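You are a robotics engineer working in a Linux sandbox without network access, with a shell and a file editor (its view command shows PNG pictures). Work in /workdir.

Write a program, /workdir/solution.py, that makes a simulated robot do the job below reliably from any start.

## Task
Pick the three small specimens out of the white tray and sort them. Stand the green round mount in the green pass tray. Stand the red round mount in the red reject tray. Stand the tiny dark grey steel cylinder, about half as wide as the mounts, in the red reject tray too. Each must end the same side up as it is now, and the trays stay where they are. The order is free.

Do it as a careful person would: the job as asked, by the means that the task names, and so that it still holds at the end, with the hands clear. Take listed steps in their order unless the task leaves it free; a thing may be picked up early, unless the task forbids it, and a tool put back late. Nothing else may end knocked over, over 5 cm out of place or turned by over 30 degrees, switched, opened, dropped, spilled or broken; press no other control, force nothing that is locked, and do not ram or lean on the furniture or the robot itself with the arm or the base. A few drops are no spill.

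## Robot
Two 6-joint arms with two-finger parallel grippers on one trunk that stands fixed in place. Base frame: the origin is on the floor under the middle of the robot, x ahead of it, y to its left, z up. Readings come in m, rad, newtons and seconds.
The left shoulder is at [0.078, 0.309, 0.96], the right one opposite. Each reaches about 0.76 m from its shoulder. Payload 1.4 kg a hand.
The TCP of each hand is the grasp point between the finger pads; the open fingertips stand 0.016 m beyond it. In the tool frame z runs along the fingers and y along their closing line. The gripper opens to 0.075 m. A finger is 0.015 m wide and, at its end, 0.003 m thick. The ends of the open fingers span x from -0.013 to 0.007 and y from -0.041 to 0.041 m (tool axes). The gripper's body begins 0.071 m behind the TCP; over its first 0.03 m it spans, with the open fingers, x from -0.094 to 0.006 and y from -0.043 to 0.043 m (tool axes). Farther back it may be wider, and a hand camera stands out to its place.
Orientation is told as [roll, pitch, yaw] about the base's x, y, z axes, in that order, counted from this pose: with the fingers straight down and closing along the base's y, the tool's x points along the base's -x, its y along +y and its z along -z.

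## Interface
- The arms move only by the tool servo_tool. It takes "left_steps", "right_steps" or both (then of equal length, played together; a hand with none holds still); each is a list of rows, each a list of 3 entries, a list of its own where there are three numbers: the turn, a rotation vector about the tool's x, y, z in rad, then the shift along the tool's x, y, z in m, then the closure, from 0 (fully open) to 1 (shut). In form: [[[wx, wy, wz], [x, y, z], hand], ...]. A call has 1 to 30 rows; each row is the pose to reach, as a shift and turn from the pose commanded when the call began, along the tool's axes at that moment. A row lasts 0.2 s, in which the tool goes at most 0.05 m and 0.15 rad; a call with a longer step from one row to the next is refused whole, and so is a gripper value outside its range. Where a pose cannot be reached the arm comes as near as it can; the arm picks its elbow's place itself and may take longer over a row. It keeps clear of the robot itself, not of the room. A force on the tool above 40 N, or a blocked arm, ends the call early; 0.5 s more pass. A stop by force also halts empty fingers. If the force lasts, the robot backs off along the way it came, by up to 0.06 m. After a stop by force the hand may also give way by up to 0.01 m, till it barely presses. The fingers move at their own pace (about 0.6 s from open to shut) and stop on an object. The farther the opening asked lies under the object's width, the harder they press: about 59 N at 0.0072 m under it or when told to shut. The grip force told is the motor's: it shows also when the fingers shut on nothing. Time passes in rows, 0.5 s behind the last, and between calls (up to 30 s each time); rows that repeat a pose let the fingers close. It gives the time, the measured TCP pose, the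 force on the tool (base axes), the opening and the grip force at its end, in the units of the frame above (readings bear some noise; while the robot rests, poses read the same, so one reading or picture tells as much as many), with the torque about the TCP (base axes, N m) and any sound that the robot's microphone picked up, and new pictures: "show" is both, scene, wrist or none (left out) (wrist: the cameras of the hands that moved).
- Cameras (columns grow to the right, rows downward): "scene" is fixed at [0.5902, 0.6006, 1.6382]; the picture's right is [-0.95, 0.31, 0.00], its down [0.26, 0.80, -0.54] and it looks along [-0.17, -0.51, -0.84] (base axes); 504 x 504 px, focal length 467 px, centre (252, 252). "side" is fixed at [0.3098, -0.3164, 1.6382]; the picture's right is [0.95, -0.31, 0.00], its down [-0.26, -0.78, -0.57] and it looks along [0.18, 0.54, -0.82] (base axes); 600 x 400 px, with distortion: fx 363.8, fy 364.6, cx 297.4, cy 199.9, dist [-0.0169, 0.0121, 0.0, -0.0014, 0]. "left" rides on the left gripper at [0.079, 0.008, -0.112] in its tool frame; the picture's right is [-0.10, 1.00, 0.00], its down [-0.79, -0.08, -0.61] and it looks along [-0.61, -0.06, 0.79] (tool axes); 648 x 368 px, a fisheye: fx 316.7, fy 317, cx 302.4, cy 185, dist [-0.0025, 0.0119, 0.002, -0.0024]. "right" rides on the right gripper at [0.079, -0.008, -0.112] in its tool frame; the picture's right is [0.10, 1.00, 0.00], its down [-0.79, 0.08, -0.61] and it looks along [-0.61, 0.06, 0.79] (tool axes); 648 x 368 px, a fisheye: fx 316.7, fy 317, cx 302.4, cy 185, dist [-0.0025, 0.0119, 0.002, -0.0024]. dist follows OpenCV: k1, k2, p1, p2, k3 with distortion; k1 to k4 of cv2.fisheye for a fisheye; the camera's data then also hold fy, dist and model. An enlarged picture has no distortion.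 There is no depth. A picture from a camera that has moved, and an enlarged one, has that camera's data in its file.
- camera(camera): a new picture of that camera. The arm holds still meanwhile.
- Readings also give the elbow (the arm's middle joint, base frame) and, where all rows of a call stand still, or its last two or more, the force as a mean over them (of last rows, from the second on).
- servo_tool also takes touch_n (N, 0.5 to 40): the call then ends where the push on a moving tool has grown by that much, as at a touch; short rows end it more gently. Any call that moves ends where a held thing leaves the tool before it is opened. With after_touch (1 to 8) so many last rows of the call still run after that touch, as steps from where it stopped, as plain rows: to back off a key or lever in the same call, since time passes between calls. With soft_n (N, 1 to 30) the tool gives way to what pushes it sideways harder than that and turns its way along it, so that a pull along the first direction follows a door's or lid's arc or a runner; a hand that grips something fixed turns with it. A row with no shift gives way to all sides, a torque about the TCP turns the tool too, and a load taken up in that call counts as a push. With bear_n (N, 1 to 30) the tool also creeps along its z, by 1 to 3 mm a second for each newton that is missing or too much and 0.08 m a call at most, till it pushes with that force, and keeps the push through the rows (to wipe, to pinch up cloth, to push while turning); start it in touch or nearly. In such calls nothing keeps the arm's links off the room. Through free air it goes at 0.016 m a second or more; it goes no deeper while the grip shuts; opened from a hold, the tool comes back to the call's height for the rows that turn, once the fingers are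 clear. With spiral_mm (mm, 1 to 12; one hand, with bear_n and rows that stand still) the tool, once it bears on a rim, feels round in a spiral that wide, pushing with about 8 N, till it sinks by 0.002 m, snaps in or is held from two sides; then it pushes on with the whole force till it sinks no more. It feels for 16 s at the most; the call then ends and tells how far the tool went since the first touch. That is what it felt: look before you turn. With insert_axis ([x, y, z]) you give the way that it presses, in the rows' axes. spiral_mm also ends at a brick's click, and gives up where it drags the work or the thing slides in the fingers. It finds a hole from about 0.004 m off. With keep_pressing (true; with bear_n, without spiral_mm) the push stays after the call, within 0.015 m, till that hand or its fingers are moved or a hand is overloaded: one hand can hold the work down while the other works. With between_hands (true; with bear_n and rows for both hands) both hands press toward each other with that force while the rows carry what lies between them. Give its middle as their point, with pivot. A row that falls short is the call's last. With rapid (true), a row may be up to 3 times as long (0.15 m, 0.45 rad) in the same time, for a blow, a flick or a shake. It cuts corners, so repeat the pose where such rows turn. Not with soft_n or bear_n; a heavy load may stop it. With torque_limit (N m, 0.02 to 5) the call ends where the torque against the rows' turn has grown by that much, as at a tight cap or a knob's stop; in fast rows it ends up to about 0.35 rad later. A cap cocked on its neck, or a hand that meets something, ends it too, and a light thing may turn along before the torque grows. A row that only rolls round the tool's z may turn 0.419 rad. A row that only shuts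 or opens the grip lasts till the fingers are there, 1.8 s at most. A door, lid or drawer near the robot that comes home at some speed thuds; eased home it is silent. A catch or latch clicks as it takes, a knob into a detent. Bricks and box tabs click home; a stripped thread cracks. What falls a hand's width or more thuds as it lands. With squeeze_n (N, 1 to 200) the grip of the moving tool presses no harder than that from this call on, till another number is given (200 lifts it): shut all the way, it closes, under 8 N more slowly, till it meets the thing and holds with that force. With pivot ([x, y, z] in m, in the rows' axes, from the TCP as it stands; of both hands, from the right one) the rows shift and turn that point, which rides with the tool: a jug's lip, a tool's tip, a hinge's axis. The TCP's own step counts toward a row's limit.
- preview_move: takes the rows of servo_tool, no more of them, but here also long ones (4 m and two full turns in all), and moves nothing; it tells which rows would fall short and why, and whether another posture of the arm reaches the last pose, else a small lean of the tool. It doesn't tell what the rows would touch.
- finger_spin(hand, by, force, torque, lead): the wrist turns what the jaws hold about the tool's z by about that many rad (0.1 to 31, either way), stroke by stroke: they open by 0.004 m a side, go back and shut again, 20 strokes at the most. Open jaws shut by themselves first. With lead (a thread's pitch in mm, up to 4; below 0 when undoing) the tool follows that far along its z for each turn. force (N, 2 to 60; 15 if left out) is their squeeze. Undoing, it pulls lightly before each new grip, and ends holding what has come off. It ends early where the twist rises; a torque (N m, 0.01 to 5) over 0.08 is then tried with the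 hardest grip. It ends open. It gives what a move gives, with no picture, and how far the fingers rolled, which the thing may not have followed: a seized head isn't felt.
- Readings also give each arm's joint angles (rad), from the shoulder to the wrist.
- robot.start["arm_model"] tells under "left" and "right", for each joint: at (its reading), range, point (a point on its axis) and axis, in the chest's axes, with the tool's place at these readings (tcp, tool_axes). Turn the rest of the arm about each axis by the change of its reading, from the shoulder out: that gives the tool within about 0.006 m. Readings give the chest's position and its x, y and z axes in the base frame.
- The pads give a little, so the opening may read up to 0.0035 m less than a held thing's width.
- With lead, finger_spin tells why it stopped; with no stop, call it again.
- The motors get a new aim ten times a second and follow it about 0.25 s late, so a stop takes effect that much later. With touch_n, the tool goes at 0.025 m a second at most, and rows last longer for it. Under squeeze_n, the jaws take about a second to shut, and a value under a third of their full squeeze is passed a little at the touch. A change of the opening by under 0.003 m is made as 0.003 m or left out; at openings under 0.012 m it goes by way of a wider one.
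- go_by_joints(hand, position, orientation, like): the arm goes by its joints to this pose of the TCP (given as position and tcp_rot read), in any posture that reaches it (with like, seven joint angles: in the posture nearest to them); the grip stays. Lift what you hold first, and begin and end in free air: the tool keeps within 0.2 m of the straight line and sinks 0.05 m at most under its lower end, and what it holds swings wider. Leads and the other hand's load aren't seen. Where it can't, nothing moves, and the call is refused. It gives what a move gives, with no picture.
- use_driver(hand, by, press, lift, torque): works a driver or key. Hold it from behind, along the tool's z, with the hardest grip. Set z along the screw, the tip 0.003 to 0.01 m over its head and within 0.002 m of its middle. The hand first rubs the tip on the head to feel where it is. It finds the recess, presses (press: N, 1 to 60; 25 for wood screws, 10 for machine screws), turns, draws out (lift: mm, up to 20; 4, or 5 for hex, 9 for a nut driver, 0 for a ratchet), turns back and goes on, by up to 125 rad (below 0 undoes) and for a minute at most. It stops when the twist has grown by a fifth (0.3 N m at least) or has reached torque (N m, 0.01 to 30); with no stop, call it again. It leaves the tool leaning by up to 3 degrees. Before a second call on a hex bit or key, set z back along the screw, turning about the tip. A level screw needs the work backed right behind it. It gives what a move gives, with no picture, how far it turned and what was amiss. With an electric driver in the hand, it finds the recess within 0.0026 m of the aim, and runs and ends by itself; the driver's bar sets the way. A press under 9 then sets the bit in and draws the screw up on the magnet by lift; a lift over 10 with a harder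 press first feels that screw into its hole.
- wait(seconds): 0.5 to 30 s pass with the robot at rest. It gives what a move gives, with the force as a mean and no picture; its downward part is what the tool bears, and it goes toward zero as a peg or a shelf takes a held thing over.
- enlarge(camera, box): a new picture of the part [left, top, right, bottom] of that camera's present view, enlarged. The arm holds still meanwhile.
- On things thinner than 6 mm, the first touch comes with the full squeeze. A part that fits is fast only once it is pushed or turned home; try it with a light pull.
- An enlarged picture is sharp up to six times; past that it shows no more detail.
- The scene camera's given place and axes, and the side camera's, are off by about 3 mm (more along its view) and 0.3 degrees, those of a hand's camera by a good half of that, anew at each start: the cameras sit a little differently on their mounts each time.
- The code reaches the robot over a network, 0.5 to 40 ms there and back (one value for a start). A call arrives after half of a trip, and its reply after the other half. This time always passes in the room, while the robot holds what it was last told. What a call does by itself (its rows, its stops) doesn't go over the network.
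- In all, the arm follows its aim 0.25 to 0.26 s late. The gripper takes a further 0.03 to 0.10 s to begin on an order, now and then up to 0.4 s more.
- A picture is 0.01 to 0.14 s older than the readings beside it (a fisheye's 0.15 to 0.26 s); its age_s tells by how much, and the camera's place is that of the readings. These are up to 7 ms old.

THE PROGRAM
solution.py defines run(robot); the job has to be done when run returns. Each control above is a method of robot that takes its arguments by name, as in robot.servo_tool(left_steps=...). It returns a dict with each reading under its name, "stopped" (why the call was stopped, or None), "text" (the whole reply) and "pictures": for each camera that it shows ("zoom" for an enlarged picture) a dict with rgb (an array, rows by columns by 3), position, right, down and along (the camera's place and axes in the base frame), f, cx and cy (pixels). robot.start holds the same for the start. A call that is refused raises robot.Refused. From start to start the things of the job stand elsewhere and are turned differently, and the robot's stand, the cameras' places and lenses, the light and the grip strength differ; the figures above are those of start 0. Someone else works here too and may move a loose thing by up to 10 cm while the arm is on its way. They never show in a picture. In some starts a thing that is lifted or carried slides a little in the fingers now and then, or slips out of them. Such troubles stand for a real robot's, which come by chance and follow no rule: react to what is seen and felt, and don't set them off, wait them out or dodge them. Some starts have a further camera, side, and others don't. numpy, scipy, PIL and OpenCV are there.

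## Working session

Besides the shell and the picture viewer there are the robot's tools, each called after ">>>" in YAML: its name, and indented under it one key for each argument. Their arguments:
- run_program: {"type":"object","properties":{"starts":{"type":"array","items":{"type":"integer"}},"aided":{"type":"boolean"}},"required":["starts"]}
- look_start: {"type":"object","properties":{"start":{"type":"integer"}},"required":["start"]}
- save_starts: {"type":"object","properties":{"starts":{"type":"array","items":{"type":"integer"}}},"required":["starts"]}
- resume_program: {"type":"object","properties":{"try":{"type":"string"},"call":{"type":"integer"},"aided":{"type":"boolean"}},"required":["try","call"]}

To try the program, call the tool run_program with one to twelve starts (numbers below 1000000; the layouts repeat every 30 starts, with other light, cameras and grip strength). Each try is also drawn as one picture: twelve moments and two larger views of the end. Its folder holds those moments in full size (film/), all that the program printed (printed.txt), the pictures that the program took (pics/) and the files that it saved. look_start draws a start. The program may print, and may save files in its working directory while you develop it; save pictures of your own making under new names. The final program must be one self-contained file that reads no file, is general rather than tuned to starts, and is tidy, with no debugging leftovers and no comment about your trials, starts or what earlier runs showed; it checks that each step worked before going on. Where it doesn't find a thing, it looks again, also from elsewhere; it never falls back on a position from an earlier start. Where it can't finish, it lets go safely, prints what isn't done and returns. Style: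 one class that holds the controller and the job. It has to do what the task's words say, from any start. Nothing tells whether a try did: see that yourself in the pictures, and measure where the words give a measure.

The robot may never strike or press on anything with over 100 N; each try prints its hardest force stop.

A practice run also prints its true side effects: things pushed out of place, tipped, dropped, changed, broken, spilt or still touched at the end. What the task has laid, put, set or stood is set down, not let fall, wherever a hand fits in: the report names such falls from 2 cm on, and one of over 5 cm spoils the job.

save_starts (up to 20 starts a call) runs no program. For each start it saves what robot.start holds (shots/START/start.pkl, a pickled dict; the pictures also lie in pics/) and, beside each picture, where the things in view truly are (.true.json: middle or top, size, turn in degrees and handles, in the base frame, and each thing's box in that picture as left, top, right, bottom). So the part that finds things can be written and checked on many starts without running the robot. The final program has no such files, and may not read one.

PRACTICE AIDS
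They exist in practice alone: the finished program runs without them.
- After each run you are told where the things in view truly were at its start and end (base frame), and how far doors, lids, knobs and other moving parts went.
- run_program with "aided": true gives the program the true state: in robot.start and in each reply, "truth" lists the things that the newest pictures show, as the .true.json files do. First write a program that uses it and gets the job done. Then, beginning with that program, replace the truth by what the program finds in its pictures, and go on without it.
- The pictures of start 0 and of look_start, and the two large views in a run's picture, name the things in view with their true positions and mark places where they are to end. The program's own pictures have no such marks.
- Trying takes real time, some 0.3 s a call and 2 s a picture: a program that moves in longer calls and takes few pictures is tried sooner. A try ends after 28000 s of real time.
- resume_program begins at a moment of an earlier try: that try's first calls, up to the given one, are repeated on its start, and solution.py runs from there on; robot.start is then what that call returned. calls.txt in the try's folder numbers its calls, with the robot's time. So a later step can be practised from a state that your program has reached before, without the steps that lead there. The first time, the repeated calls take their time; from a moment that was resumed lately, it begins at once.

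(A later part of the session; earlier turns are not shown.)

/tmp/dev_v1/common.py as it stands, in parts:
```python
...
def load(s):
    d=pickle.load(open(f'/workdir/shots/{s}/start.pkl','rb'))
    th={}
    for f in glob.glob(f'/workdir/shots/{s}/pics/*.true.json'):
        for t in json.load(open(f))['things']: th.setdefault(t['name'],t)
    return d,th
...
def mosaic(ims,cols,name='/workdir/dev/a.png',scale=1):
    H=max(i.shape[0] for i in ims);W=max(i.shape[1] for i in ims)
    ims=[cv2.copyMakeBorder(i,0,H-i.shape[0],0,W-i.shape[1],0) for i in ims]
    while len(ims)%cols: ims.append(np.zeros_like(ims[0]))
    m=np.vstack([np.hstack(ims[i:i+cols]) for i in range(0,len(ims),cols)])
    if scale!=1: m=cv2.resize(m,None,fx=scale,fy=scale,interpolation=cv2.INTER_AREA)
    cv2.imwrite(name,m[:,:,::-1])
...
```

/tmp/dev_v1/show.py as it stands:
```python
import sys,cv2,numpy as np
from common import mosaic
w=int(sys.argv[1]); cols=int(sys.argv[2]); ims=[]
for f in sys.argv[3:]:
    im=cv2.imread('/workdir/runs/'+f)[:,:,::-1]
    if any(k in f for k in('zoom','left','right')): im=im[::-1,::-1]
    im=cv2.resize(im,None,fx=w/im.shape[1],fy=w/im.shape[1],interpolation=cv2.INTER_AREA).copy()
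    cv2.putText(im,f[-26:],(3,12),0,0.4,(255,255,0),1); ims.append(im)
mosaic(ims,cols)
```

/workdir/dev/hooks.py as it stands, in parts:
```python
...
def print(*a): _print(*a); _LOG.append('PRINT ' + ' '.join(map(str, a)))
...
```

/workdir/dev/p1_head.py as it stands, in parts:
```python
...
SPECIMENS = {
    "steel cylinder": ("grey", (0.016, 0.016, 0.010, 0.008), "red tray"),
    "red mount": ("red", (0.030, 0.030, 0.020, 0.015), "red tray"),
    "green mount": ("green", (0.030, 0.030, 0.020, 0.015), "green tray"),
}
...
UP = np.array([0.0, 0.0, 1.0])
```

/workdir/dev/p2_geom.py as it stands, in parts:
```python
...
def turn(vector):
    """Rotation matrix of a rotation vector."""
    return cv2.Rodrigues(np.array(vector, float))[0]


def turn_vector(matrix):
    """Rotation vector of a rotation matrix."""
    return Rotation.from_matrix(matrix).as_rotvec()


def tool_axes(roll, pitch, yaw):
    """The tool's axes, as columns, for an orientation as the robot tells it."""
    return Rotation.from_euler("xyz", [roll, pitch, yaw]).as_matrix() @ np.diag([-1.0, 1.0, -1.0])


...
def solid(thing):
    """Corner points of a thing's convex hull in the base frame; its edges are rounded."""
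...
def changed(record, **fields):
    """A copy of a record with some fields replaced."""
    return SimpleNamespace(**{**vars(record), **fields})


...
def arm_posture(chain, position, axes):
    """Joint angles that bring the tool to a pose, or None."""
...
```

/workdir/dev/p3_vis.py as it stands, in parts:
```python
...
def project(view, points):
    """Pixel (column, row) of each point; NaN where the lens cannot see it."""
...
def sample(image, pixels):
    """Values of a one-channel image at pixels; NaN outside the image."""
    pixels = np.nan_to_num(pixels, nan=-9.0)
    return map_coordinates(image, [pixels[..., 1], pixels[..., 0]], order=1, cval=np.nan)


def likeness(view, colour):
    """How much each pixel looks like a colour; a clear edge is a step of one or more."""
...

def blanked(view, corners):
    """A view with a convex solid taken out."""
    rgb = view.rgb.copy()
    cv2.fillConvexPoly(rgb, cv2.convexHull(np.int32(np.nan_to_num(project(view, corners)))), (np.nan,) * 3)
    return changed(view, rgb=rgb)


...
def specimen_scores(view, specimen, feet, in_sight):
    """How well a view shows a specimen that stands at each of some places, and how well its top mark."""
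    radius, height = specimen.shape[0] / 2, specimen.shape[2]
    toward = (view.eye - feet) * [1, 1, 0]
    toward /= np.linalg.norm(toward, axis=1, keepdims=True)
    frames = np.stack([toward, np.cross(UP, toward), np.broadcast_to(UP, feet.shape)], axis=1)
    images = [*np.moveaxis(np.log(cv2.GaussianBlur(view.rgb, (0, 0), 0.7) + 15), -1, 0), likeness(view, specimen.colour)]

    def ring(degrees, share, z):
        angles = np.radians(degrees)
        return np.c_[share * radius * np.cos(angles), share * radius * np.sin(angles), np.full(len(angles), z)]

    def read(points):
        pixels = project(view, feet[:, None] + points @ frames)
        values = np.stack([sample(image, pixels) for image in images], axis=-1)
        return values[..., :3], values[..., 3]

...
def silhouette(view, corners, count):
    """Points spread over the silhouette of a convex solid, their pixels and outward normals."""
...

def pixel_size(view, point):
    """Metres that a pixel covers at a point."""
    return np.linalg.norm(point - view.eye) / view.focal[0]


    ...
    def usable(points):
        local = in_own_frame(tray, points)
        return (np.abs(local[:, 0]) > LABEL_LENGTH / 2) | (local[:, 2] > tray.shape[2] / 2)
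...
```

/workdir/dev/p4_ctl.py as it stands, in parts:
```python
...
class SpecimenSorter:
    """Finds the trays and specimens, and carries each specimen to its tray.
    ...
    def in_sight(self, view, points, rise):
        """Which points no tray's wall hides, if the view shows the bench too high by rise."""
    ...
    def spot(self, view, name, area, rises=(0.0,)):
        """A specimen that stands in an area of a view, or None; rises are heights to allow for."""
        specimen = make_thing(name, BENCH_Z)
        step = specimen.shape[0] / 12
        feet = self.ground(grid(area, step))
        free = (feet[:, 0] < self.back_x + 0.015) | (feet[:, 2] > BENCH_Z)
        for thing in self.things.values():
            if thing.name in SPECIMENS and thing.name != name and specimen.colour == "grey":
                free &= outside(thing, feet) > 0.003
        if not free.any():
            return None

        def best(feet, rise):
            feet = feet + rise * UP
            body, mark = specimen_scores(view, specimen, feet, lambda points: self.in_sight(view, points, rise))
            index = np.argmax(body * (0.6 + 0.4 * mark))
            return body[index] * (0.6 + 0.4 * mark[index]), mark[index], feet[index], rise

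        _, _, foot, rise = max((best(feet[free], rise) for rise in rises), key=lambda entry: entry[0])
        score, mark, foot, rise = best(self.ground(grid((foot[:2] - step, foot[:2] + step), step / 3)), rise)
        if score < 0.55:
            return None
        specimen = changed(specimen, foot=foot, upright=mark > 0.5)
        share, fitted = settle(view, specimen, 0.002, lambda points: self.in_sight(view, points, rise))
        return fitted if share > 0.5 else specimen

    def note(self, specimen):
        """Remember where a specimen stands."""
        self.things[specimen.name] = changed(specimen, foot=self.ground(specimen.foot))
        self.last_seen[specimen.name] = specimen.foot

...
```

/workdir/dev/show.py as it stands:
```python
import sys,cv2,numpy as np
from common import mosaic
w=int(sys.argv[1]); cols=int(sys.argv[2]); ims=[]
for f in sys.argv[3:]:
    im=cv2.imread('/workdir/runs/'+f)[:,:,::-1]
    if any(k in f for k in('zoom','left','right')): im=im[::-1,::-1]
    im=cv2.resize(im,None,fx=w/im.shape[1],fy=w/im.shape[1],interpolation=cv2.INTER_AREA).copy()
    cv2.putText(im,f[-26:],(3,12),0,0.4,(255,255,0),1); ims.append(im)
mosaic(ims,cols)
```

```bash
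cd /workdir/dev; cat > t12.py <<'E'
import pickle,sys,numpy as np
exec(open('p1_head.py').read()+open('p2_geom.py').read()+open('p3_vis.py').read()+open('p4_ctl.py').read())
R=pickle.load(open(f'../runs/{sys.argv[1]}/rec.pkl','rb')); side=sys.argv[2]; lo,hi=int(sys.argv[3]),int(sys.argv[4])
S=SpecimenSorter(SimpleNamespace(start=R[0][2])); h=S.hands[side=='right']
aim,ax=h.aim,h.aim_axes; prev=None
np.set_printoptions(suppress=True,linewidth=200)
if len(sys.argv)>5: print(h.chain.limits.T, h.chain.points, h.chain.axes)
for i,(n,k,o) in enumerate(R):
    if n=='servo_tool' and side+'_steps' in k:
        w,s,c=k[side+'_steps'][-1]; aim=aim+ax@np.array(s); ax=ax@turn(w)
        q=np.delete(o[side+'_joint angles'],2); qa=arm_posture(h.chain,aim,ax)
        p=np.array(o[side+'_position']); A=tool_axes(*o[side+'_tcp_rot'])
        if lo<=i<=hi: print(i,'q',q[1:4],'qlag',None if qa is None else np.round((q-qa)*1000).astype(int),'dq',None if prev is None else np.round((q-prev)*1000).astype(int),'lag',np.round((p-aim)*1000).astype(int),np.round(np.degrees(turn_vector(A@ax.T)),1), o[side+'_finger_gap'])
        prev=q
E
python3 t12.py 008_start1 right 0 72 1
```

```text
[[-2.58309 -1.53589  0.03491 -1.53589  0.03491 -2.05949]
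 [ 3.01942  2.05949  3.05433  1.53589  3.10669  2.05949]] [[ 0.06   -0.3    -0.0409]
 [ 0.0794 -0.2951  0.    ]
 [ 0.125  -0.2836  0.2598]
 [ 0.3697 -0.2222  0.2615]
 [ 0.4087 -0.2124  0.1879]
 [ 0.3707 -0.2216  0.1522]] [[ 0.          0.          1.        ]
 [-0.24359428  0.96987722  0.        ]
 [-0.24359428  0.96987722  0.        ]
 [-0.24359428  0.96987722  0.        ]
 [-0.96982182 -0.24360548 -0.01010023]
 [ 0.00760003  0.01160004 -0.99990383]]
2 q [-0.407  2.246  0.782] qlag [-2 -6  5  2  5 -3] dq None lag [-2  0 -1] [-0.2  0.3 -0.1] 0.0749
10 q [0.71  1.251 0.663] qlag [  1 -13  17 -12  -6   0] dq [1660 1117 -995 -119  976 1395] lag [-1  0  1] [0.5 0.  0.3] 0.0749
11 q [0.712 1.248 0.665] qlag [  3 -11  14 -10   1   3] dq [ 2  2 -3  2  7  3] lag [-1  0  1] [ 0.3 -0.2  0. ] 0.0601
14 q [0.717 1.243 0.665] qlag [  1  -6   9 -10  -1   3] dq [-2  5 -5  0 -2  0] lag [0 1 1] [ 0.4 -0.3 -0.1] 0.031
15 q [0.77  1.29  0.417] qlag [  0 -18  11  -5   8   0] dq [-129   53   47 -248  -49 -162] lag [ 1 -2  7] [ 0.2 -0.9 -0.2] 0.031
17 q [0.791 1.321 0.361] qlag [  1 -14  -4   3  10   1] dq [  0  21  31 -56   2   0] lag [2 0 9] [ 0.3 -1.  -0.3] 0.031
18 q [0.798 1.349 0.325] qlag [  1 -14  -2   0  11   1] dq [  0   7  28 -36   0   0] lag [2 1 8] [ 0.3 -1.  -0.3] 0.031
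19 q [0.798 1.36  0.314] qlag [  2 -16  -1   1  11   2] dq [  0   0  11 -11   0   0] lag [ 1  1 10] [ 0.3 -0.9 -0.2] 0.031
20 q [0.805 1.361 0.307] qlag [  4 -14  -5   3  11   2] dq [ 2  7  1 -7  0  0] lag [2 2 9] [ 0.3 -0.9 -0.3] 0.031
22 q [0.806 1.381 0.288] qlag [  4 -15  -1   3  11   2] dq [  0   1  20 -19   0   0] lag [1 1 9] [ 0.3 -0.9 -0.2] 0.031
23 q [0.812 1.382 0.276] qlag [  2 -14  -4   0   9   2] dq [ -2   6   1 -12  -2   0] lag [2 2 9] [ 0.3 -1.  -0.2] 0.031
24 q [0.813 1.382 0.279] qlag [  2 -13  -4   3   4   2] dq [ 0  1  0  3 -5  0] lag [1 2 8] [ 0.4 -0.7 -0. ] 0.0148
25 q [0.801 1.33  0.384] qlag [ 0 27  2 -2  2  0] dq [ -2 -12 -52 105  -2  -2] lag [ -2  -2 -15] [-1.1  1.  -0.1] 0.0148
26 q [0.773 1.274 0.464] qlag [ 0 24 -2  1  2  0] dq [  0 -28 -56  80   0   0] lag [ -1  -2 -13] [-1.   1.  -0.1] 0.0148
27 q [0.29  2.025 0.108] qlag [ 0 11 -4 12  2  2] dq [-302 -483  751 -356 -194 -243] lag [-1 -1 -5] [-0.4  1.  -0.2] 0.0148
29 q [0.311 2.042 0.033] qlag [  3 -13   0   0  -1   1] dq [-24  21  17 -75   0 -50] lag [0 2 5] [ 0.3 -0.6  0.2] 0.0148
30 q [ 0.363  2.082 -0.058] qlag [  1 -12  -4   5   1   0] dq [ -6  52  40 -91   0  -4] lag [1 1 5] [ 0.1 -0.5 -0. ] 0.0148
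31 q [ 0.387  2.1   -0.094] qlag [  0 -10  -3   7  -1  -2] dq [  2  24  18 -36   0   0] lag [1 0 4] [ 0.  -0.2  0. ] 0.0148
32 q [ 0.398  2.1   -0.103] qlag [-1 -8 -4  9 -1 -3] dq [ 0 11  0 -9  0  0] lag [1 0 4] [-0.  -0.1  0.1] 0.0148
33 q [ 0.401  2.105 -0.115] qlag [ -1 -13  -3   8  -1  -3] dq [  0   3   5 -12   0   0] lag [1 0 5] [ 0.1 -0.3  0.1] 0.0148
34 q [ 0.408  2.105 -0.129] qlag [ -3 -14  -6   6  -1  -3] dq [ -2   7   0 -14   0   0] lag [3 1 7] [ 0.3 -0.7  0.1] 0.0148
35 q [ 0.412  2.105 -0.141] qlag [ -1 -18 -10   5  -1  -3] dq [  2   4   0 -12   0   0] lag [ 5  2 10] [ 0.4 -1.2  0.1] 0.0148
36 q [ 0.41   2.105 -0.14 ] qlag [ -1  -3  -2 -19  -1  -3] dq [ 0 -2  0  1  0  0] lag [5 2 4] [ 0.4 -1.2  0.1] 0.0148
37 q [ 0.41   2.105 -0.122] qlag [-1 -3 -2 -1 -1 -3] dq [ 0  0  0 18  0  0] lag [1 1 2] [ 0.  -0.3  0. ] 0.0295
38 q [0.33  2.065 0.017] qlag [-1  6 15 -7 -1 -3] dq [  0 -80 -40 139   0   0] lag [-4 -2 -7] [-0.4  0.7  0.1] 0.0295
39 q [0.312 2.049 0.049] qlag [-3  5 15 -8 -2 -4] dq [ -2 -18 -16  32  -1  -1] lag [-3 -2 -7] [-0.4  0.7  0.1] 0.0295
41 q [0.674 1.248 0.637] qlag [ -2 -15  14  -7 -10  -3] dq [ 493  362 -801  588  298  422] lag [-1 -1  4] [0.6 0.  0.4] 0.0295
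43 q [0.674 1.248 0.637] qlag [ -2 -15  14  -7  -5  -1] dq [0 0 0 0 5 2] lag [-1 -1  4] [ 0.6 -0.2  0.2] 0.0436
44 q [1.222 0.415 0.836] qlag [  6  -1 -33   7  13   6] dq [-136  548 -833  199  -83  -96] lag [ 2  4 12] [ 0.8 -1.6 -0.3] 0.0436
45 q [1.222 0.552 0.799] qlag [  7  50 -12  35  15   6] dq [ -2   0 137 -37   0  -2] lag [ -8  -5 -28] [-2.9  2.5 -0.2] 0.0436
46 q [1.299 0.258 0.949] qlag None dq [  -4   77 -294  150   -2   -4] lag [ -7  -6 -13] [-0.5 -0.1 -0.3] 0.0436
48 q [1.112 0.829 0.487] qlag [ -2 -21 131 -86  -7   5] dq [   7 -187  571 -462   43  -33] lag [ -7  -6 -27] [-0.5  1.3  0. ] 0.0436
49 q [1.107 0.684 0.59 ] qlag [  -2 -142  300 -181   -7    5] dq [   0   -5 -145  103    0   -1] lag [-4 -4 -3] [ 1.3 -0.8 -0.1] 0.0436
50 q [1.115 0.738 0.562] qlag [  -3  -83  218 -124   -7    4] dq [  0   8  54 -28   0   0] lag [ -7  -7 -16] [-0.   0.7  0. ] 0.0436
52 q [1.107 0.819 0.51 ] qlag [ -3 -42 169 -97  -9   0] dq [  6  -8  81 -52   2   1] lag [ -8  -8 -25] [-0.7  1.4  0.2] 0.0436
54 q [1.089 0.761 0.569] qlag [  -3  -78  231 -141   -9    0] dq [  0 -18 -58  59   0   0] lag [ -6  -7 -23] [-0.2  0.8  0.1] 0.0436
55 q [0.679 1.274 0.641] qlag [  2 -14 107 -76  -4   2] dq [ 157 -410  513   72   35  194] lag [ -6  -5 -23] [-0.5  0.8  0.1] 0.0436
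57 q [1.086 0.756 0.654] qlag [   3  -99  233 -137    7    5] dq [-168  407 -518   13  -91 -162] lag [-7 -5 -9] [ 0.1 -0.5 -0.3] 0.0436
58 q [1.141 0.611 0.733] qlag None dq [  -2   55 -145   79    0   -2] lag [-6 -5 -6] [ 0.4 -0.7 -0.2] 0.0436
60 q [1.199 0.55  0.731] qlag None dq [ -7  58 -61  -2  -5  -5] lag [-6 -4 -7] [ 0.5 -0.8 -0.2] 0.0436
61 q [1.206 0.55  0.73 ] qlag None dq [-3  7  0 -1 -2 -4] lag [-6 -5 -6] [ 0.3 -0.6 -0.2] 0.0436
62 q [1.216 0.545 0.728] qlag None dq [ 0 10 -5 -2  0  0] lag [-6 -5 -7] [ 0.2 -0.5 -0.2] 0.0436
64 q [1.23  0.538 0.721] qlag None dq [ 0 14 -7 -7  0  0] lag [-5 -6 -5] [ 0.2 -0.5 -0.2] 0.0436
65 q [1.236 0.55  0.707] qlag None dq [  2   6  12 -14   0   0] lag [-6 -6 -7] [ 0.  -0.3 -0.2] 0.0436
66 q [1.246 0.529 0.714] qlag None dq [  0  10 -21   7   0   0] lag [-4 -6 -7] [ 0.2 -0.5 -0.2] 0.0288
67 q [1.337 0.305 0.922] qlag None dq [   0   91 -224  208    0    2] lag [-14 -14 -36] [-2.7  2.7 -0.3] 0.0288
68 q [1.353 0.232 0.965] qlag None dq [  0  16 -73  43   0   0] lag [-14 -12 -54] [-2.1  2.  -0.2] 0.0288
69 q [1.328 0.222 0.974] qlag None dq [  1 -25 -10   9   0   0] lag [-12 -11 -55] [-1.1  1.  -0.2] 0.0284
70 q [0.979 0.904 0.679] qlag [   0 -182  574 -363   -8   -3] dq [  30 -349  682 -295    9   23] lag [-13 -11 -59] [-0.9  1.4  0.5] 0.0284
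71 q [1.035 0.733 0.756] qlag None dq [  -2   56 -171   77    0    0] lag [-12  -9 -42] [ 0.4 -0.1  0.4] 0.0284
72 q [ 0.374  2.155 -0.173] qlag [   3   74  102 -230   -4    2] dq [-340 -661 1422 -929 -218 -280] lag [  2   4 -35] [ 1.5 -2.7  0.2] 0.0284
```

```bash
cd /workdir/dev; for s in 2 3 5; do echo == $s; grep -n -B16 PRINT ../runs/008_start$s/log.txt | grep -v 'fit share\|destination\|pic {' | sed 's/(<view>,\([a-z]* [a-z]*\),.*) ->/\1 ->/; s/^[0-9]*[-:] *//; s/ gap.*//' | cut -c1-150; done
```

```text
== 2
score 0.88 mark 1.00 [424.1, 118.4, 801.0]
spot green mount -> <green mount [419.9, 118.7, 803.1] 0 > 
close_look (R,green mount) -> <green mount [419.9, 118.7, 804.0] 0 > E [-0.0, -1.6, 1.6] d [-10.7, 3.7, 0.8] nip [419.8, 120.9, 847.4]
approach (R,green mount) -> <grip 40 -0 0.005 0.038> 
[81] r nip [420.9, 122.1, 834.6] lag [0.7, 3.6, 9.3] F [-0.9, 0.4, 2.0]
[82] r nip [419.4, 119.1, 823.4] lag [0.0, 3.3, 8.1] F [-0.2, 1.8, 2.1]
[83] r nip [419.9, 118.9, 821.2] lag [0.1, 3.4, 9.2] F [-0.2, 0.4, 1.1]
[84] r nip [419.9, 118.6, 817.4] lag [0.1, 3.1, 8.4] F [0.3, 3.3, 2.1]
lower (R,[419.9, 118.7, 818.0]) -> False 
score 0.79 mark 1.00 [429.9, 121.2, 801.0]
spot green mount -> <green mount [429.9, 121.2, 801.0] 0 > 
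close_look (R,green mount) -> <green mount [429.9, 121.2, 804.0] 0 > E [-0.0, -1.6, 1.6] d [-10.7, 3.7, 3.8] nip [419.9, 118.6, 820.4]
PRINT Trouble with the green mount: the green mount is not between the fingers.
== 3
plan (<red mount [522.7, 183.3, 804.0] 0 >) -> L 
[43] t54.9 pick (L,red mount)
[44] l nip [397.7, 181.0, 896.4] lag [-1.4, 2.2, -0.9] F [0.8, -0.9, -1.0]
[45] l nip [519.1, 184.5, 843.5] lag [-3.6, 1.2, 1.5] F [-5.0, 1.4, -0.1]
score 0.99 mark 1.00 [526.8, 184.1, 804.0]
spot red mount -> <red mount [526.5, 183.8, 803.8] -0 > 
close_look (L,red mount) -> <red mount [526.5, 183.8, 804.0] -0 > E [1.2, 1.8, -1.4] d [-3.0, 4.5, -5.6] nip [519.1, 184.5, 843.7]
approach (L,red mount) -> <grip 40 -0 0.005 0.044> 
[47] l nip [525.2, 183.5, 828.4] lag [-3.3, 0.8, 1.7] F [-4.6, 0.9, 0.7]
[48] l nip [527.4, 182.8, 823.1] lag [-2.1, -0.1, 2.6] F [-1.6, -1.1, 0.6]
[49] l nip [530.0, 182.2, 823.7] lag [1.0, -1.5, 6.2] F [1.2, -0.9, 1.1]
[50] l nip [528.9, 182.7, 823.2] lag [-0.0, -1.0, 1.2] F [0.1, -1.5, 1.0]
lower (L,[526.5, 183.8, 818.0]) -> True 
PRINT Trouble with the red mount: the fingers met something above the red mount.
== 5
plan (<red mount [525.7, 233.8, 804.0] 0 >) -> L 
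[43] t53.2 pick (L,red mount)
[44] l nip [406.1, 228.8, 893.9] lag [2.1, -1.3, 0.5] F [2.0, -1.3, -0.1]
[45] l nip [522.0, 233.5, 843.6] lag [-3.6, -0.3, 1.6] F [-4.7, 0.9, 0.2]
score 0.99 mark 1.00 [534.0, 235.4, 801.0]
spot red mount -> <red mount [530.6, 235.4, 802.3] -0 > 
close_look (L,red mount) -> <red mount [530.6, 235.4, 804.0] -0 > E [-4.4, 0.3, 7.1] d [0.7, 0.3, -2.0] nip [522.0, 233.5, 845.3]
approach (L,red mount) -> <grip 40 -0 0.005 0.044> 
[47] l nip [529.0, 234.5, 828.8] lag [-3.5, -0.8, 1.5] F [-4.4, -0.1, 0.3]
[48] l nip [531.8, 235.3, 824.0] lag [-2.1, -0.7, 3.1] F [-2.6, -0.2, 1.1]
[49] l nip [534.3, 234.8, 823.9] lag [1.3, -1.3, 6.6] F [-0.1, -1.0, 1.4]
[50] l nip [534.0, 234.7, 824.0] lag [1.0, -1.4, 1.6] F [-3.9, 0.6, 0.5]
lower (L,[530.6, 235.4, 818.0]) -> True 
PRINT Trouble with the red mount: the fingers met something above the red mount.
-
[119] r nip [487.1, 183.6, 849.6] lag [0.3, 1.1, 7.6] F [-6.6, -6.9, -1.3]
score 0.79 mark 1.00 [494.1, 189.1, 798.0]
spot green mount -> <green mount [486.9, 180.7, 803.6] -0 > 
close_look (R,green mount) -> <green mount [486.9, 180.7, 804.0] -0 > E [-0.6, -0.6, -0.1] d [1.8, -2.1, -5.1] nip [487.1, 183.6, 850.0]
approach (R,green mount) -> <grip 40 45 0.005 0.044> 
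[121] r nip [484.4, 180.2, 820.9] lag [-2.0, 0.2, -2.3] F [0.6, 2.3, -0.8]
[122] r nip [485.0, 180.9, 819.4] lag [-1.4, 0.9, -0.9] F [3.2, 3.9, -0.3]
[123] r nip [484.9, 180.9, 818.2] lag [-1.5, 0.9, -0.7] F [2.3, 4.5, 0.7]
lower (R,[486.9, 180.7, 818.0]) -> False 
score 0.58 mark 1.00 [496.9, 192.3, 801.0]
spot green mount -> <green mount [496.9, 192.3, 801.0] 0 > 
close_look (R,green mount) -> <green mount [496.9, 192.3, 804.0] 0 > E [-0.6, -0.6, -0.1] d [1.8, -2.1, -2.1] nip [484.9, 180.9, 821.2]
PRINT Trouble with the green mount: the green mount is not between the fingers.
-
[129] r nip [485.7, 183.6, 847.3] lag [-1.0, 1.3, 5.2] F [-3.9, -3.1, 0.0]
score 0.79 mark 1.00 [493.4, 188.9, 798.0]
spot green mount -> <green mount [486.9, 182.1, 802.2] -0 > 
close_look (R,green mount) -> <green mount [486.9, 182.1, 804.0] -0 > E [-0.5, -0.6, 0.3] d [1.9, -0.9, -5.4] nip [485.7, 183.6, 849.1]
approach (R,green mount) -> <grip 40 45 0.005 0.044> 
[131] r nip [485.9, 182.7, 827.4] lag [-1.8, 1.7, 2.3] F [2.8, 3.7, 0.8]
[132] r nip [486.8, 183.7, 825.5] lag [-1.7, 3.1, 5.9] F [0.9, 2.4, 1.3]
[133] r nip [486.0, 181.5, 816.9] lag [-2.6, 2.3, 1.9] F [1.5, 2.3, 1.1]
lower (R,[486.9, 182.1, 818.0]) -> False 
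score 0.61 mark 1.00 [504.4, 202.1, 798.0]
spot green mount -> <green mount [504.4, 202.1, 798.0] 0 > 
close_look (R,green mount) -> <green mount [504.4, 202.1, 804.0] 0 > E [-0.5, -0.6, 0.3] d [1.9, -0.9, 0.6] nip [486.0, 181.5, 822.9]
PRINT Trouble with the green mount: the green mount is not between the fingers.
-
[139] r nip [486.6, 183.5, 848.5] lag [-0.3, 1.0, 6.5] F [6.0, 7.2, 1.5]
score 0.78 mark 1.00 [489.2, 182.4, 801.0]
spot green mount -> <green mount [487.3, 180.9, 801.7] -0 > 
close_look (R,green mount) -> <green mount [487.3, 180.9, 804.0] -0 > E [-0.6, -0.6, 0.2] d [1.7, -1.6, -5.7] nip [486.6, 183.5, 850.8]
approach (R,green mount) -> <grip 40 45 0.005 0.044> 
[141] r nip [484.4, 180.5, 820.1] lag [-2.8, 0.4, -4.4] F [4.6, 4.8, 0.0]
[142] r nip [484.4, 181.2, 820.1] lag [-2.8, 1.0, -2.3] F [1.2, 2.1, 0.1]
[143] r nip [485.6, 181.3, 818.6] lag [-1.6, 1.1, -1.7] F [2.7, 4.3, 0.9]
lower (R,[487.3, 180.9, 818.0]) -> False 
score 0.60 mark 1.00 [501.5, 200.1, 798.0]
spot green mount -> <green mount [501.5, 200.1, 798.0] 0 > 
close_look (R,green mount) -> <green mount [501.5, 200.1, 804.0] 0 > E [-0.6, -0.6, 0.2] d [1.7, -1.6, 0.3] nip [485.6, 181.3, 824.6]
PRINT Trouble with the green mount: the green mount is not between the fingers.
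```

```bash
cd /workdir/dev; ls ../runs/008_start5/pics | tr '\n' ' '; ls ../runs/008_start2/pics | tr '\n' ' '; grep -n 'pic {' ../runs/008_start5/log.txt | awk '{print $2}' | tr '\n' ' '; cat common.py | head -40
```

```text
000_left.json 000_left.png 000_right.json 000_right.png 000_scene.json 000_scene.png 000_side.json 000_side.png 004_scene.json 004_scene.png 005_side.json 005_side.png 006_zoom.json 006_zoom.png 007_scene.json 007_scene.png 008_side.json 008_side.png 009_scene.json 009_scene.png 010_side.json 010_side.png 014_zoom.json 014_zoom.png 015_left.json 015_left.png 019_zoom.json 019_zoom.png 025_zoom.json 025_zoom.png 034_left.json 034_left.png 049_zoom.json 049_zoom.png 052_left.json 052_left.png 055_zoom.json 055_zoom.png 065_left.json 065_left.png 067_zoom.json 067_zoom.png 074_zoom.json 074_zoom.png 084_left.json 084_left.png 098_zoom.json 098_zoom.png 101_left.json 101_left.png 105_zoom.json 105_zoom.png 110_zoom.json 110_zoom.png 119_left.json 119_left.png 133_zoom.json 133_zoom.png 139_zoom.json 139_zoom.png 140_right.json 140_right.png 143_zoom.json 143_zoom.png 148_zoom.json 148_zoom.png 152_right.json 152_right.png 155_zoom.json 155_zoom.png 159_zoom.json 159_zoom.png 163_right.json 163_right.png 166_zoom.json 166_zoom.png 170_zoom.json 170_zoom.png 174_right.json 174_right.png 177_zoom.json 177_zoom.png 179_zoom.json 179_zoom.png 188_right.json 188_right.png 199_zoom.json 199_zoom.png 203_zoom.json 203_zoom.png 204_zoom.json 204_zoom.png 205_zoom.json 205_zoom.png 000_left.json 000_left.png 000_right.json 000_right.png 000_scene.json 000_scene.png 000_side.json 000_side.png 004_scene.json 004_scene.png 005_side.json 005_side.png 006_zoom.json 006_zoom.png 007_scene.json 007_scene.png 008_side.json 008_side.png 009_scene.json 009_scene.png 010_side.json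 010_side.png 014_zoom.json 014_zoom.png 015_left.json 015_left.png 019_zoom.json 019_zoom.png 025_zoom.json 025_zoom.png 034_left.json 034_left.png 047_zoom.json 047_zoom.png 050_left.json 050_left.png 054_zoom.json 054_zoom.png 061_zoom.json 061_zoom.png 071_left.json 071_left.png 085_zoom.json 085_zoom.png 092_zoom.json 092_zoom.png 093_right.json 093_right.png 097_zoom.json 097_zoom.png 103_zoom.json 103_zoom.png 107_right.json 107_right.png 110_zoom.json 110_zoom.png 115_zoom.json 115_zoom.png 127_right.json 127_right.png 141_zoom.json 141_zoom.png 144_zoom.json 144_zoom.png 145_zoom.json 145_zoom.png 146_zoom.json 146_zoom.png [3] [4] [5] [6] [7] [8] [9] [12] [13] [16] [21] [28] [41] [43] [46] [54] [56] [62] [70] [82] [84] [87] [92] [99] [111] [116] [117] [120] [124] [128] [130] [134] [138] [140] [144] [148] [150] [152] [160] [170] [174] [175] [176] import pickle, json, glob, os, numpy as np, cv2
def load(s):
    d=pickle.load(open(f'/workdir/shots/{s}/start.pkl','rb'))
    th={}
    for f in glob.glob(f'/workdir/shots/{s}/pics/*.true.json'):
        for t in json.load(open(f))['things']: th.setdefault(t['name'],t)
    return d,th
def starts(): return sorted(int(x) for x in os.listdir('/workdir/shots'))
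def proj(p,X):
    X=np.atleast_2d(X)-p['position']
    x,y,z=X@p['right'],X@p['down'],X@p['along']
    if p.get('model')=='fisheye':
        r=np.hypot(x,y)+1e-12; t=np.arctan2(r,z); k=p['dist']
        td=t*(1+k[0]*t**2+k[1]*t**4+k[2]*t**6+k[3]*t**8); a,b=x*td/r,y*td/r
    else:
        a,b=x/z,y/z
        if p.get('model')=='radial':
            k=p['dist']; r2=a*a+b*b; g=1+k[0]*r2+k[1]*r2**2+k[4]*r2**3
            a,b=a*g+2*k[2]*a*b+k[3]*(r2+2*a*a),b*g+k[2]*(r2+2*b*b)+2*k[3]*a*b
    return np.c_[p['cx']+p['f']*a,p['cy']+p.get('fy',p['f'])*b]
def poly(im,p,X,col,sc=1,closed=True):
    X=np.array(X,float); 
    if closed: X=np.vstack([X,X[:1]])
    P=np.vstack([np.linspace(X[i],X[i+1],10) for i in range(len(X)-1)])
    cv2.polylines(im,[np.round((proj(p,P)*sc-0.5)*16).astype(np.int32)],False,col,1,cv2.LINE_AA,4)
def box(im,p,lo,hi,col,sc=1,R=np.eye(3),t=0):
    x0,y0,z0=lo;x1,y1,z1=hi
    T=lambda X:np.array(X)@R.T+t
    for z in (z0,z1): poly(im,p,T([[x0,y0,z],[x1,y0,z],[x1,y1,z],[x0,y1,z]]),col,sc)
    for x in (x0,x1):
        for y in (y0,y1): poly(im,p,T([[x,y,z0],[x,y,z1]]),col,sc,False)
def mosaic(ims,cols,name='/workdir/dev/a.png',scale=1):
    H=max(i.shape[0] for i in ims);W=max(i.shape[1] for i in ims)
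    ims=[cv2.copyMakeBorder(i,0,H-i.shape[0],0,W-i.shape[1],0) for i in ims]
    while len(ims)%cols: ims.append(np.zeros_like(ims[0]))
    m=np.vstack([np.hstack(ims[i:i+cols]) for i in range(0,len(ims),cols)])
    if scale!=1: m=cv2.resize(m,None,fx=scale,fy=scale,interpolation=cv2.INTER_AREA)
    cv2.imwrite(name,m[:,:,::-1])
def rrect(L,W,r,n=5):
    P=[]
```

```bash
cd /workdir/dev; python3 show.py 330 3 008_start5/pics/143_zoom.png 008_start5/pics/148_zoom.png 008_start5/pics/159_zoom.png 008_start2/pics/097_zoom.png 008_start2/pics/103_zoom.png 008_start5/pics/074_zoom.png
```

```text
(no output)
```

View /workdir/dev/a.png

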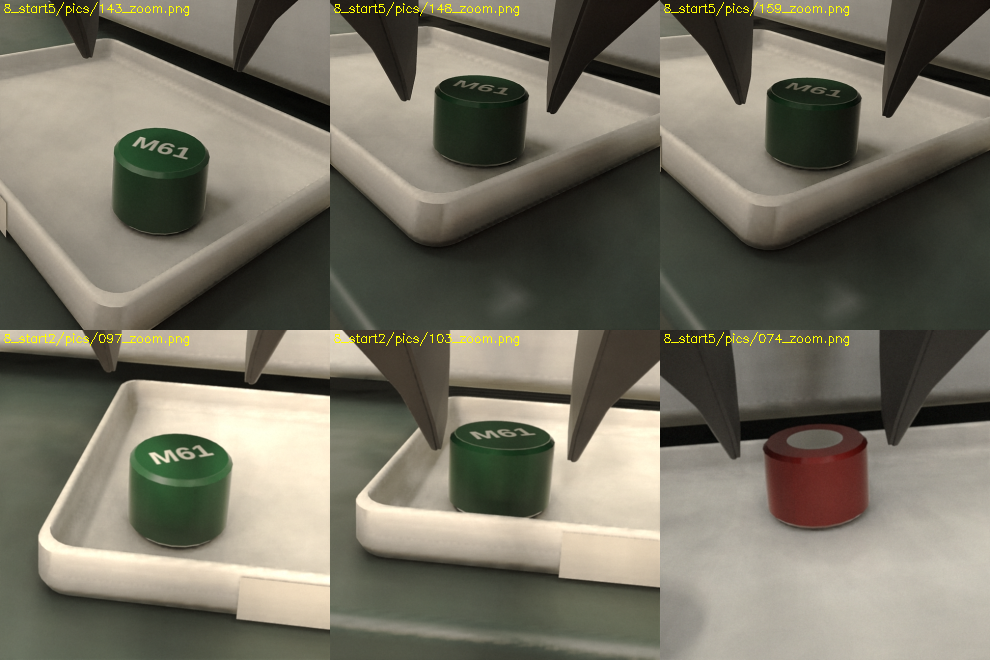

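```bash
cd /workdir/dev; cat replay.py; for s in 1 2 3 5; do python3 replay.py ../runs/008_start$s 2>&1 | tail -1; done; ls ../runs/008_start5
```

```text
# replay a recorded run through the solution.py of that run; collect spot() inputs
import pickle, sys, types, copy, os, io, contextlib
def replay(folder, grab=('spot',)):
    rec=pickle.load(open(folder+'/rec.pkl','rb'))
    src=open(folder+'/solution.py').read().split('# ---- development hooks')[0]
    g={}; exec(src,g)
    class Refused(Exception): pass
    class R:
        start=rec[0][2]; i=0
        def __getattr__(s,n):
            def call(**k):
                R.i+=1
                if R.i>=len(rec): raise SystemExit
                assert rec[R.i][0]==n,(R.i,n,rec[R.i][0])
                if isinstance(rec[R.i][2],str): raise Refused(rec[R.i][2])
                return rec[R.i][2]
            return call
    R.Refused=Refused
    out=[]; S=g['SpecimenSorter']
    for n in grab:
        def mk(n):
            fn=getattr(S,n)
            def w(self,*a,**k):
                th=copy.deepcopy(self.things); e=dict(fn=n,i=R.i,args=copy.deepcopy(a),things=th,reading={k:v for k,v in self.reading.items() if k not in('pictures','arm_model')},run=os.path.basename(folder))
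                if n=='register': e['view']=self.in_base_frame(a[0],a[1]); e['pivot']=self.read_pose(a[0])[0]+a[0].offset
                e['out']=o=fn(self,*a,**k); out.append(e); return o
            setattr(S,n,w)
        mk(n)
    try:
        with contextlib.redirect_stdout(io.StringIO()): g['run'](R())
    except (SystemExit,RuntimeError) as e: pass
    return out
if __name__=='__main__':
    for f in sys.argv[1:]:
        o=replay(f,('spot','register')); pickle.dump(o,open(f+'/spots.pkl','wb')); print(f,len(o))
../runs/008_start1 83
../runs/008_start2 32
../runs/008_start3 38
../runs/008_start5 50
calls.txt
film
film.png
log.txt
pics
printed.txt
rec.pkl
solution.py
spots.pkl
```

```bash
cd /workdir/dev; cat > t13.py <<'E'
# overlay spot() results on recorded views: RUN:call ...
import pickle,sys
from common import mosaic
exec(open('p1_head.py').read()+open('p2_geom.py').read()+open('p3_vis.py').read()+open('p4_ctl.py').read())
ims=[]
for a in sys.argv[1:]:
    run,i=a.split(':')
    for e in pickle.load(open(f'../runs/{run}/spots.pkl','rb')):
        if e['fn']=='spot' and e['i']==int(i):
            S=SpecimenSorter.__new__(SpecimenSorter); S.things=e['things']; S.back_x=np.inf
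            v=e['args'][0]; o=S.spot(*e['args']); im=v.rgb.clip(0,255).astype(np.uint8).copy()
            L=likeness(v,SPECIMENS[e['args'][1]][0]); L=np.repeat((np.clip(L/3,0,1)*255).astype(np.uint8)[...,None],3,2)
            print(a,v.eye.round(3),v.rgb.shape,o and o.foot.round(4),e['things'].get(e['args'][1]) and e['things'][e['args'][1]].foot.round(4))
            for t,c in ((o,(255,255,0)),(e['things'].get(e['args'][1]),(0,200,255))):
                if t:
                    for I in (im,L): cv2.polylines(I,[np.int32(silhouette(v,solid(t),60)[1]*16)],True,c,1,cv2.LINE_AA,4)
            c=project(v,(o or e['things'][e['args'][1]]).foot+0.01*UP).astype(int); w=int(0.035/pixel_size(v,(o or e['things'][e['args'][1]]).foot))
            for I in (im,L): ims.append(cv2.resize(cv2.getRectSubPix(I,(2*w,2*w),tuple(map(float,c))),(300,300))[::-1,::-1])
mosaic(ims,4)
E
python3 t13.py 008_start5:120 008_start5:124 008_start2:85 008_start1:53 008_start1:47 008_start1:92
```

```text
008_start5:120 [0.392 0.08  0.899] (648, 648, 3) [0.4869 0.1807 0.8036] [0.4866 0.1824 0.804 ]
008_start5:124 [0.391 0.077 0.871] (648, 648, 3) [0.4969 0.1923 0.801 ] [0.4869 0.1807 0.804 ]
008_start2:85 [0.282 0.11  0.867] (648, 648, 3) [0.4299 0.1212 0.801 ] [0.4199 0.1187 0.804 ]
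008_start1:53 [0.439 0.048 0.854] (648, 648, 3) [0.5937 0.0598 0.798 ] [0.5812 0.0581 0.804 ]
008_start1:47 [0.44  0.049 0.901] (648, 648, 3) [0.5909 0.0611 0.8006] [0.5788 0.0579 0.804 ]
008_start1:92 [ 0.418 -0.234  0.893] (648, 648, 3) [ 0.5525 -0.2256  0.81  ] [ 0.5634 -0.2231  0.804 ]
```

View /workdir/dev/a.png

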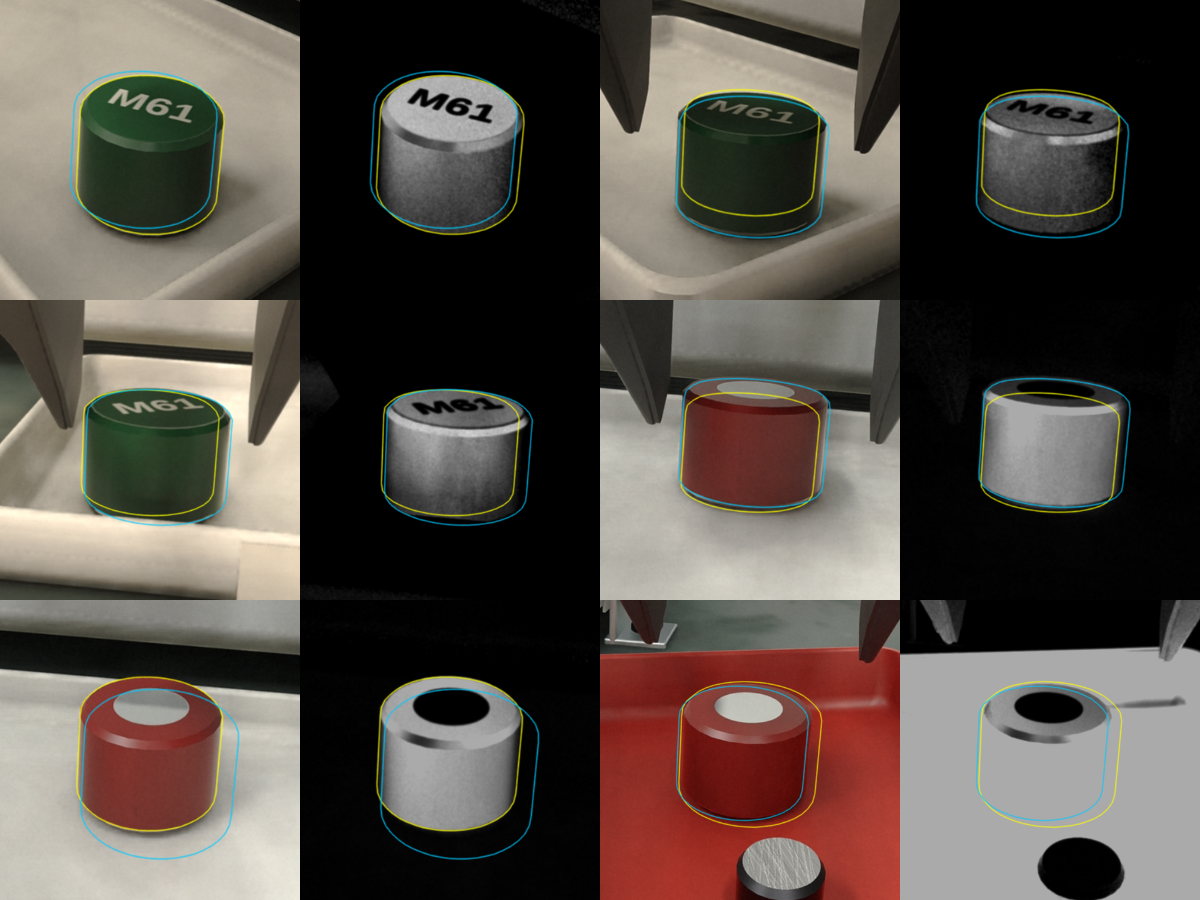

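```bash
cd /workdir/dev; cp -r /workdir/dev /tmp/dev_v2; python3 - <<'E'
s=open('p3_vis.py').read()
s=s.replace('''def pixel_size(view, point):''','''def sharpen(view, specimen, usable, spread):
    """Shift a specimen to where its outline follows a picture's edges best; spread is the doubt of its height."""
    channels = log_channels(view)
    ahead = (specimen.foot - view.eye) / np.linalg.norm(specimen.foot - view.eye)
    pixel = pixel_size(view, specimen.foot)
    frame = np.vstack([np.linalg.svd(ahead[None])[2][1:], 4 * ahead])
    steps = np.array(list(itertools.product(range(-4, 5), range(-4, 5), range(-6, 7)))) @ frame
    height = specimen.foot[2]
    for size in specimen.shape[0] * np.array([0.03, 0.01]):
        points, _, normals = silhouette(view, solid(specimen), 60)
        points, normals = points[usable(points)], normals[usable(points)]
        pixels = project(view, points + size * steps[:, None])
        reach = normals * max(size / pixel, 1.0)
        contrast = np.linalg.norm([sample(each, pixels + reach) - sample(each, pixels - reach) for each in channels], axis=0)
        score = np.nansum(np.sqrt(np.tanh(contrast)), axis=1) / 60
        score -= 0.01 * ((specimen.foot[2] + size * steps[:, 2] - height) / spread) ** 2
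        specimen = changed(specimen, foot=specimen.foot + size * steps[score.argmax()])
    return specimen


def pixel_size(view, point):''')
s=s.replace('''def blanked(view, corners):''','''def log_channels(view):
    """A picture's three colour channels on a scale that does not depend on the light."""
    return np.moveaxis(np.log(cv2.GaussianBlur(view.rgb, (0, 0), 0.7) + 15), -1, 0)


def blanked(view, corners):''')
s=s.replace("[*np.moveaxis(np.log(cv2.GaussianBlur(view.rgb, (0, 0), 0.7) + 15), -1, 0), likeness","[*log_channels(view), likeness")
open('p3_vis.py','w').write(s)
s=open('p4_ctl.py').read()
old=s[s.index("        specimen = changed(specimen, foot=foot, upright=mark > 0.5)"):s.index("    def note(self")]
s=s.replace(old,'''        specimen = changed(specimen, foot=foot, upright=mark > 0.5)
        return sharpen(view, specimen, lambda points: self.in_sight(view, points, rise), max(0.0015, max(rises)))

''')
open('p4_ctl.py','w').write(s)
E
python3 t13.py 008_start5:120 008_start5:124 008_start2:85 008_start1:53 008_start1:47 008_start1:92
```

```text
008_start5:120 [0.392 0.08  0.899] (648, 648, 3) [0.4879 0.1816 0.8029] [0.4866 0.1824 0.804 ]
008_start5:124 [0.391 0.077 0.871] (648, 648, 3) [0.488  0.1826 0.8038] [0.4869 0.1807 0.804 ]
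008_start2:85 [0.282 0.11  0.867] (648, 648, 3) [0.4209 0.1193 0.804 ] [0.4199 0.1187 0.804 ]
008_start1:53 [0.439 0.048 0.854] (648, 648, 3) [0.5982 0.0586 0.7961] [0.5812 0.0581 0.804 ]
008_start1:47 [0.44  0.049 0.901] (648, 648, 3) [0.5921 0.0613 0.8001] [0.5788 0.0579 0.804 ]
008_start1:92 [ 0.418 -0.234  0.893] (648, 648, 3) [ 0.5645 -0.2239  0.8044] [ 0.5634 -0.2231  0.804 ]
```

View /workdir/dev/a.png

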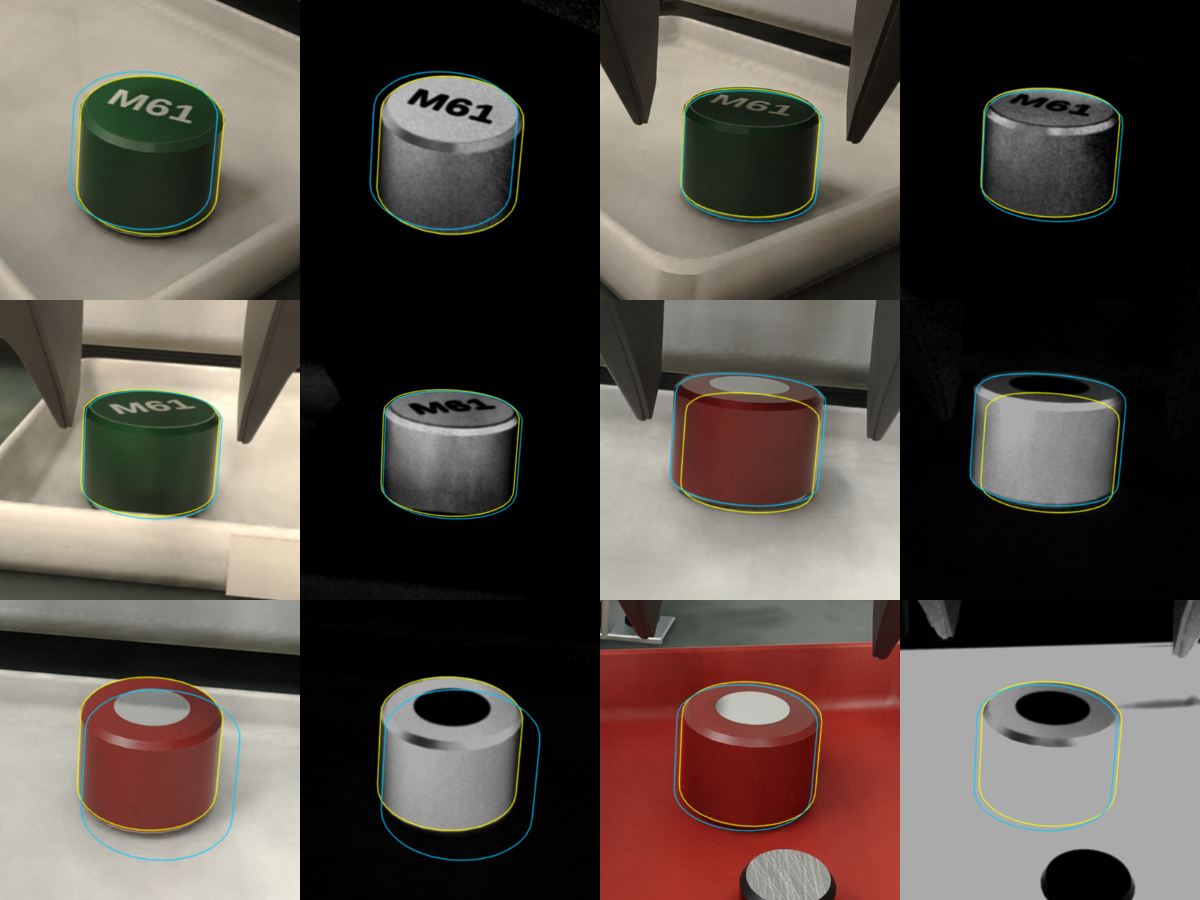

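```bash
cd /workdir/dev; cat > t14.py <<'E'
import pickle,sys
from common import mosaic
exec(open('p1_head.py').read()+open('p2_geom.py').read()+open('p3_vis.py').read()+open('p4_ctl.py').read())
e=[e for e in pickle.load(open('../runs/008_start1/spots.pkl','rb')) if e['fn']=='spot' and e['i']==53][0]
S=SpecimenSorter.__new__(SpecimenSorter); S.things=e['things']; S.back_x=np.inf
v=e['args'][0]; ch=log_channels(v)
_s=sharpen
def sharpen(view,sp,us,spread):
    pts=silhouette(view,solid(sp),60)[0]; print('in',sp.foot,us(pts).astype(int)); return _s(view,sp,us,spread)
o=S.spot(*e['args'])
for t in (o,e['things']['red mount']):
    p,px,n=silhouette(v,solid(t),60); r=n*0.0009/pixel_size(v,t.foot)
    c=np.linalg.norm([sample(x,px+r)-sample(x,px-r) for x in ch],axis=0); print(np.round(c,1),np.sqrt(np.tanh(c)).mean())
E
python3 t14.py
```

```text
in [0.59367104 0.05978966 0.798     ] [1 1 1 1 1 1 1 1 1 1 1 1 1 1 1 1 1 1 1 1 1 1 1 1 1 1 1 1 1 1 1 1 1 1 1 1 1
 1 1 1 1 1 1 1 1 1 1 1 1 1 1 1 1 1 1 1 1 1 1 1]
[0.  0.9 1.3 1.6 0.7 0.6 0.7 0.8 0.7 0.8 0.8 0.7 0.7 0.5 0.3 1.5 1.5 0.5
 0.1 0.8 0.9 0.8 0.8 0.9 0.9 0.9 0.7 0.6 0.5 0.5 0.8 0.9 0.9 1.  1.2 1.2
 1.2 1.2 1.5 1.4 1.5 1.5 1.6 1.1 0.9 0.7 0.4 0.4 1.2 1.  0.4 0.3 0.4 0.4
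 0.3 0.3 0.3 0.3 0.3 0.1] 0.7582178
[0.5 1.4 0.4 0.5 0.5 0.9 1.2 1.2 1.2 1.2 1.2 1.2 1.2 1.  0.3 0.3 0.3 0.2
 1.6 1.7 0.7 0.3 0.2 0.1 0.2 0.3 0.3 0.2 0.1 0.1 0.2 0.3 0.5 0.5 0.4 0.5
 0.5 0.5 0.5 0.5 0.5 0.5 0.5 0.5 0.6 0.6 0.7 1.1 1.  1.  1.1 1.2 1.2 1.1
 1.1 1.1 1.1 1.4 1.6 2.8] 0.7250908
```

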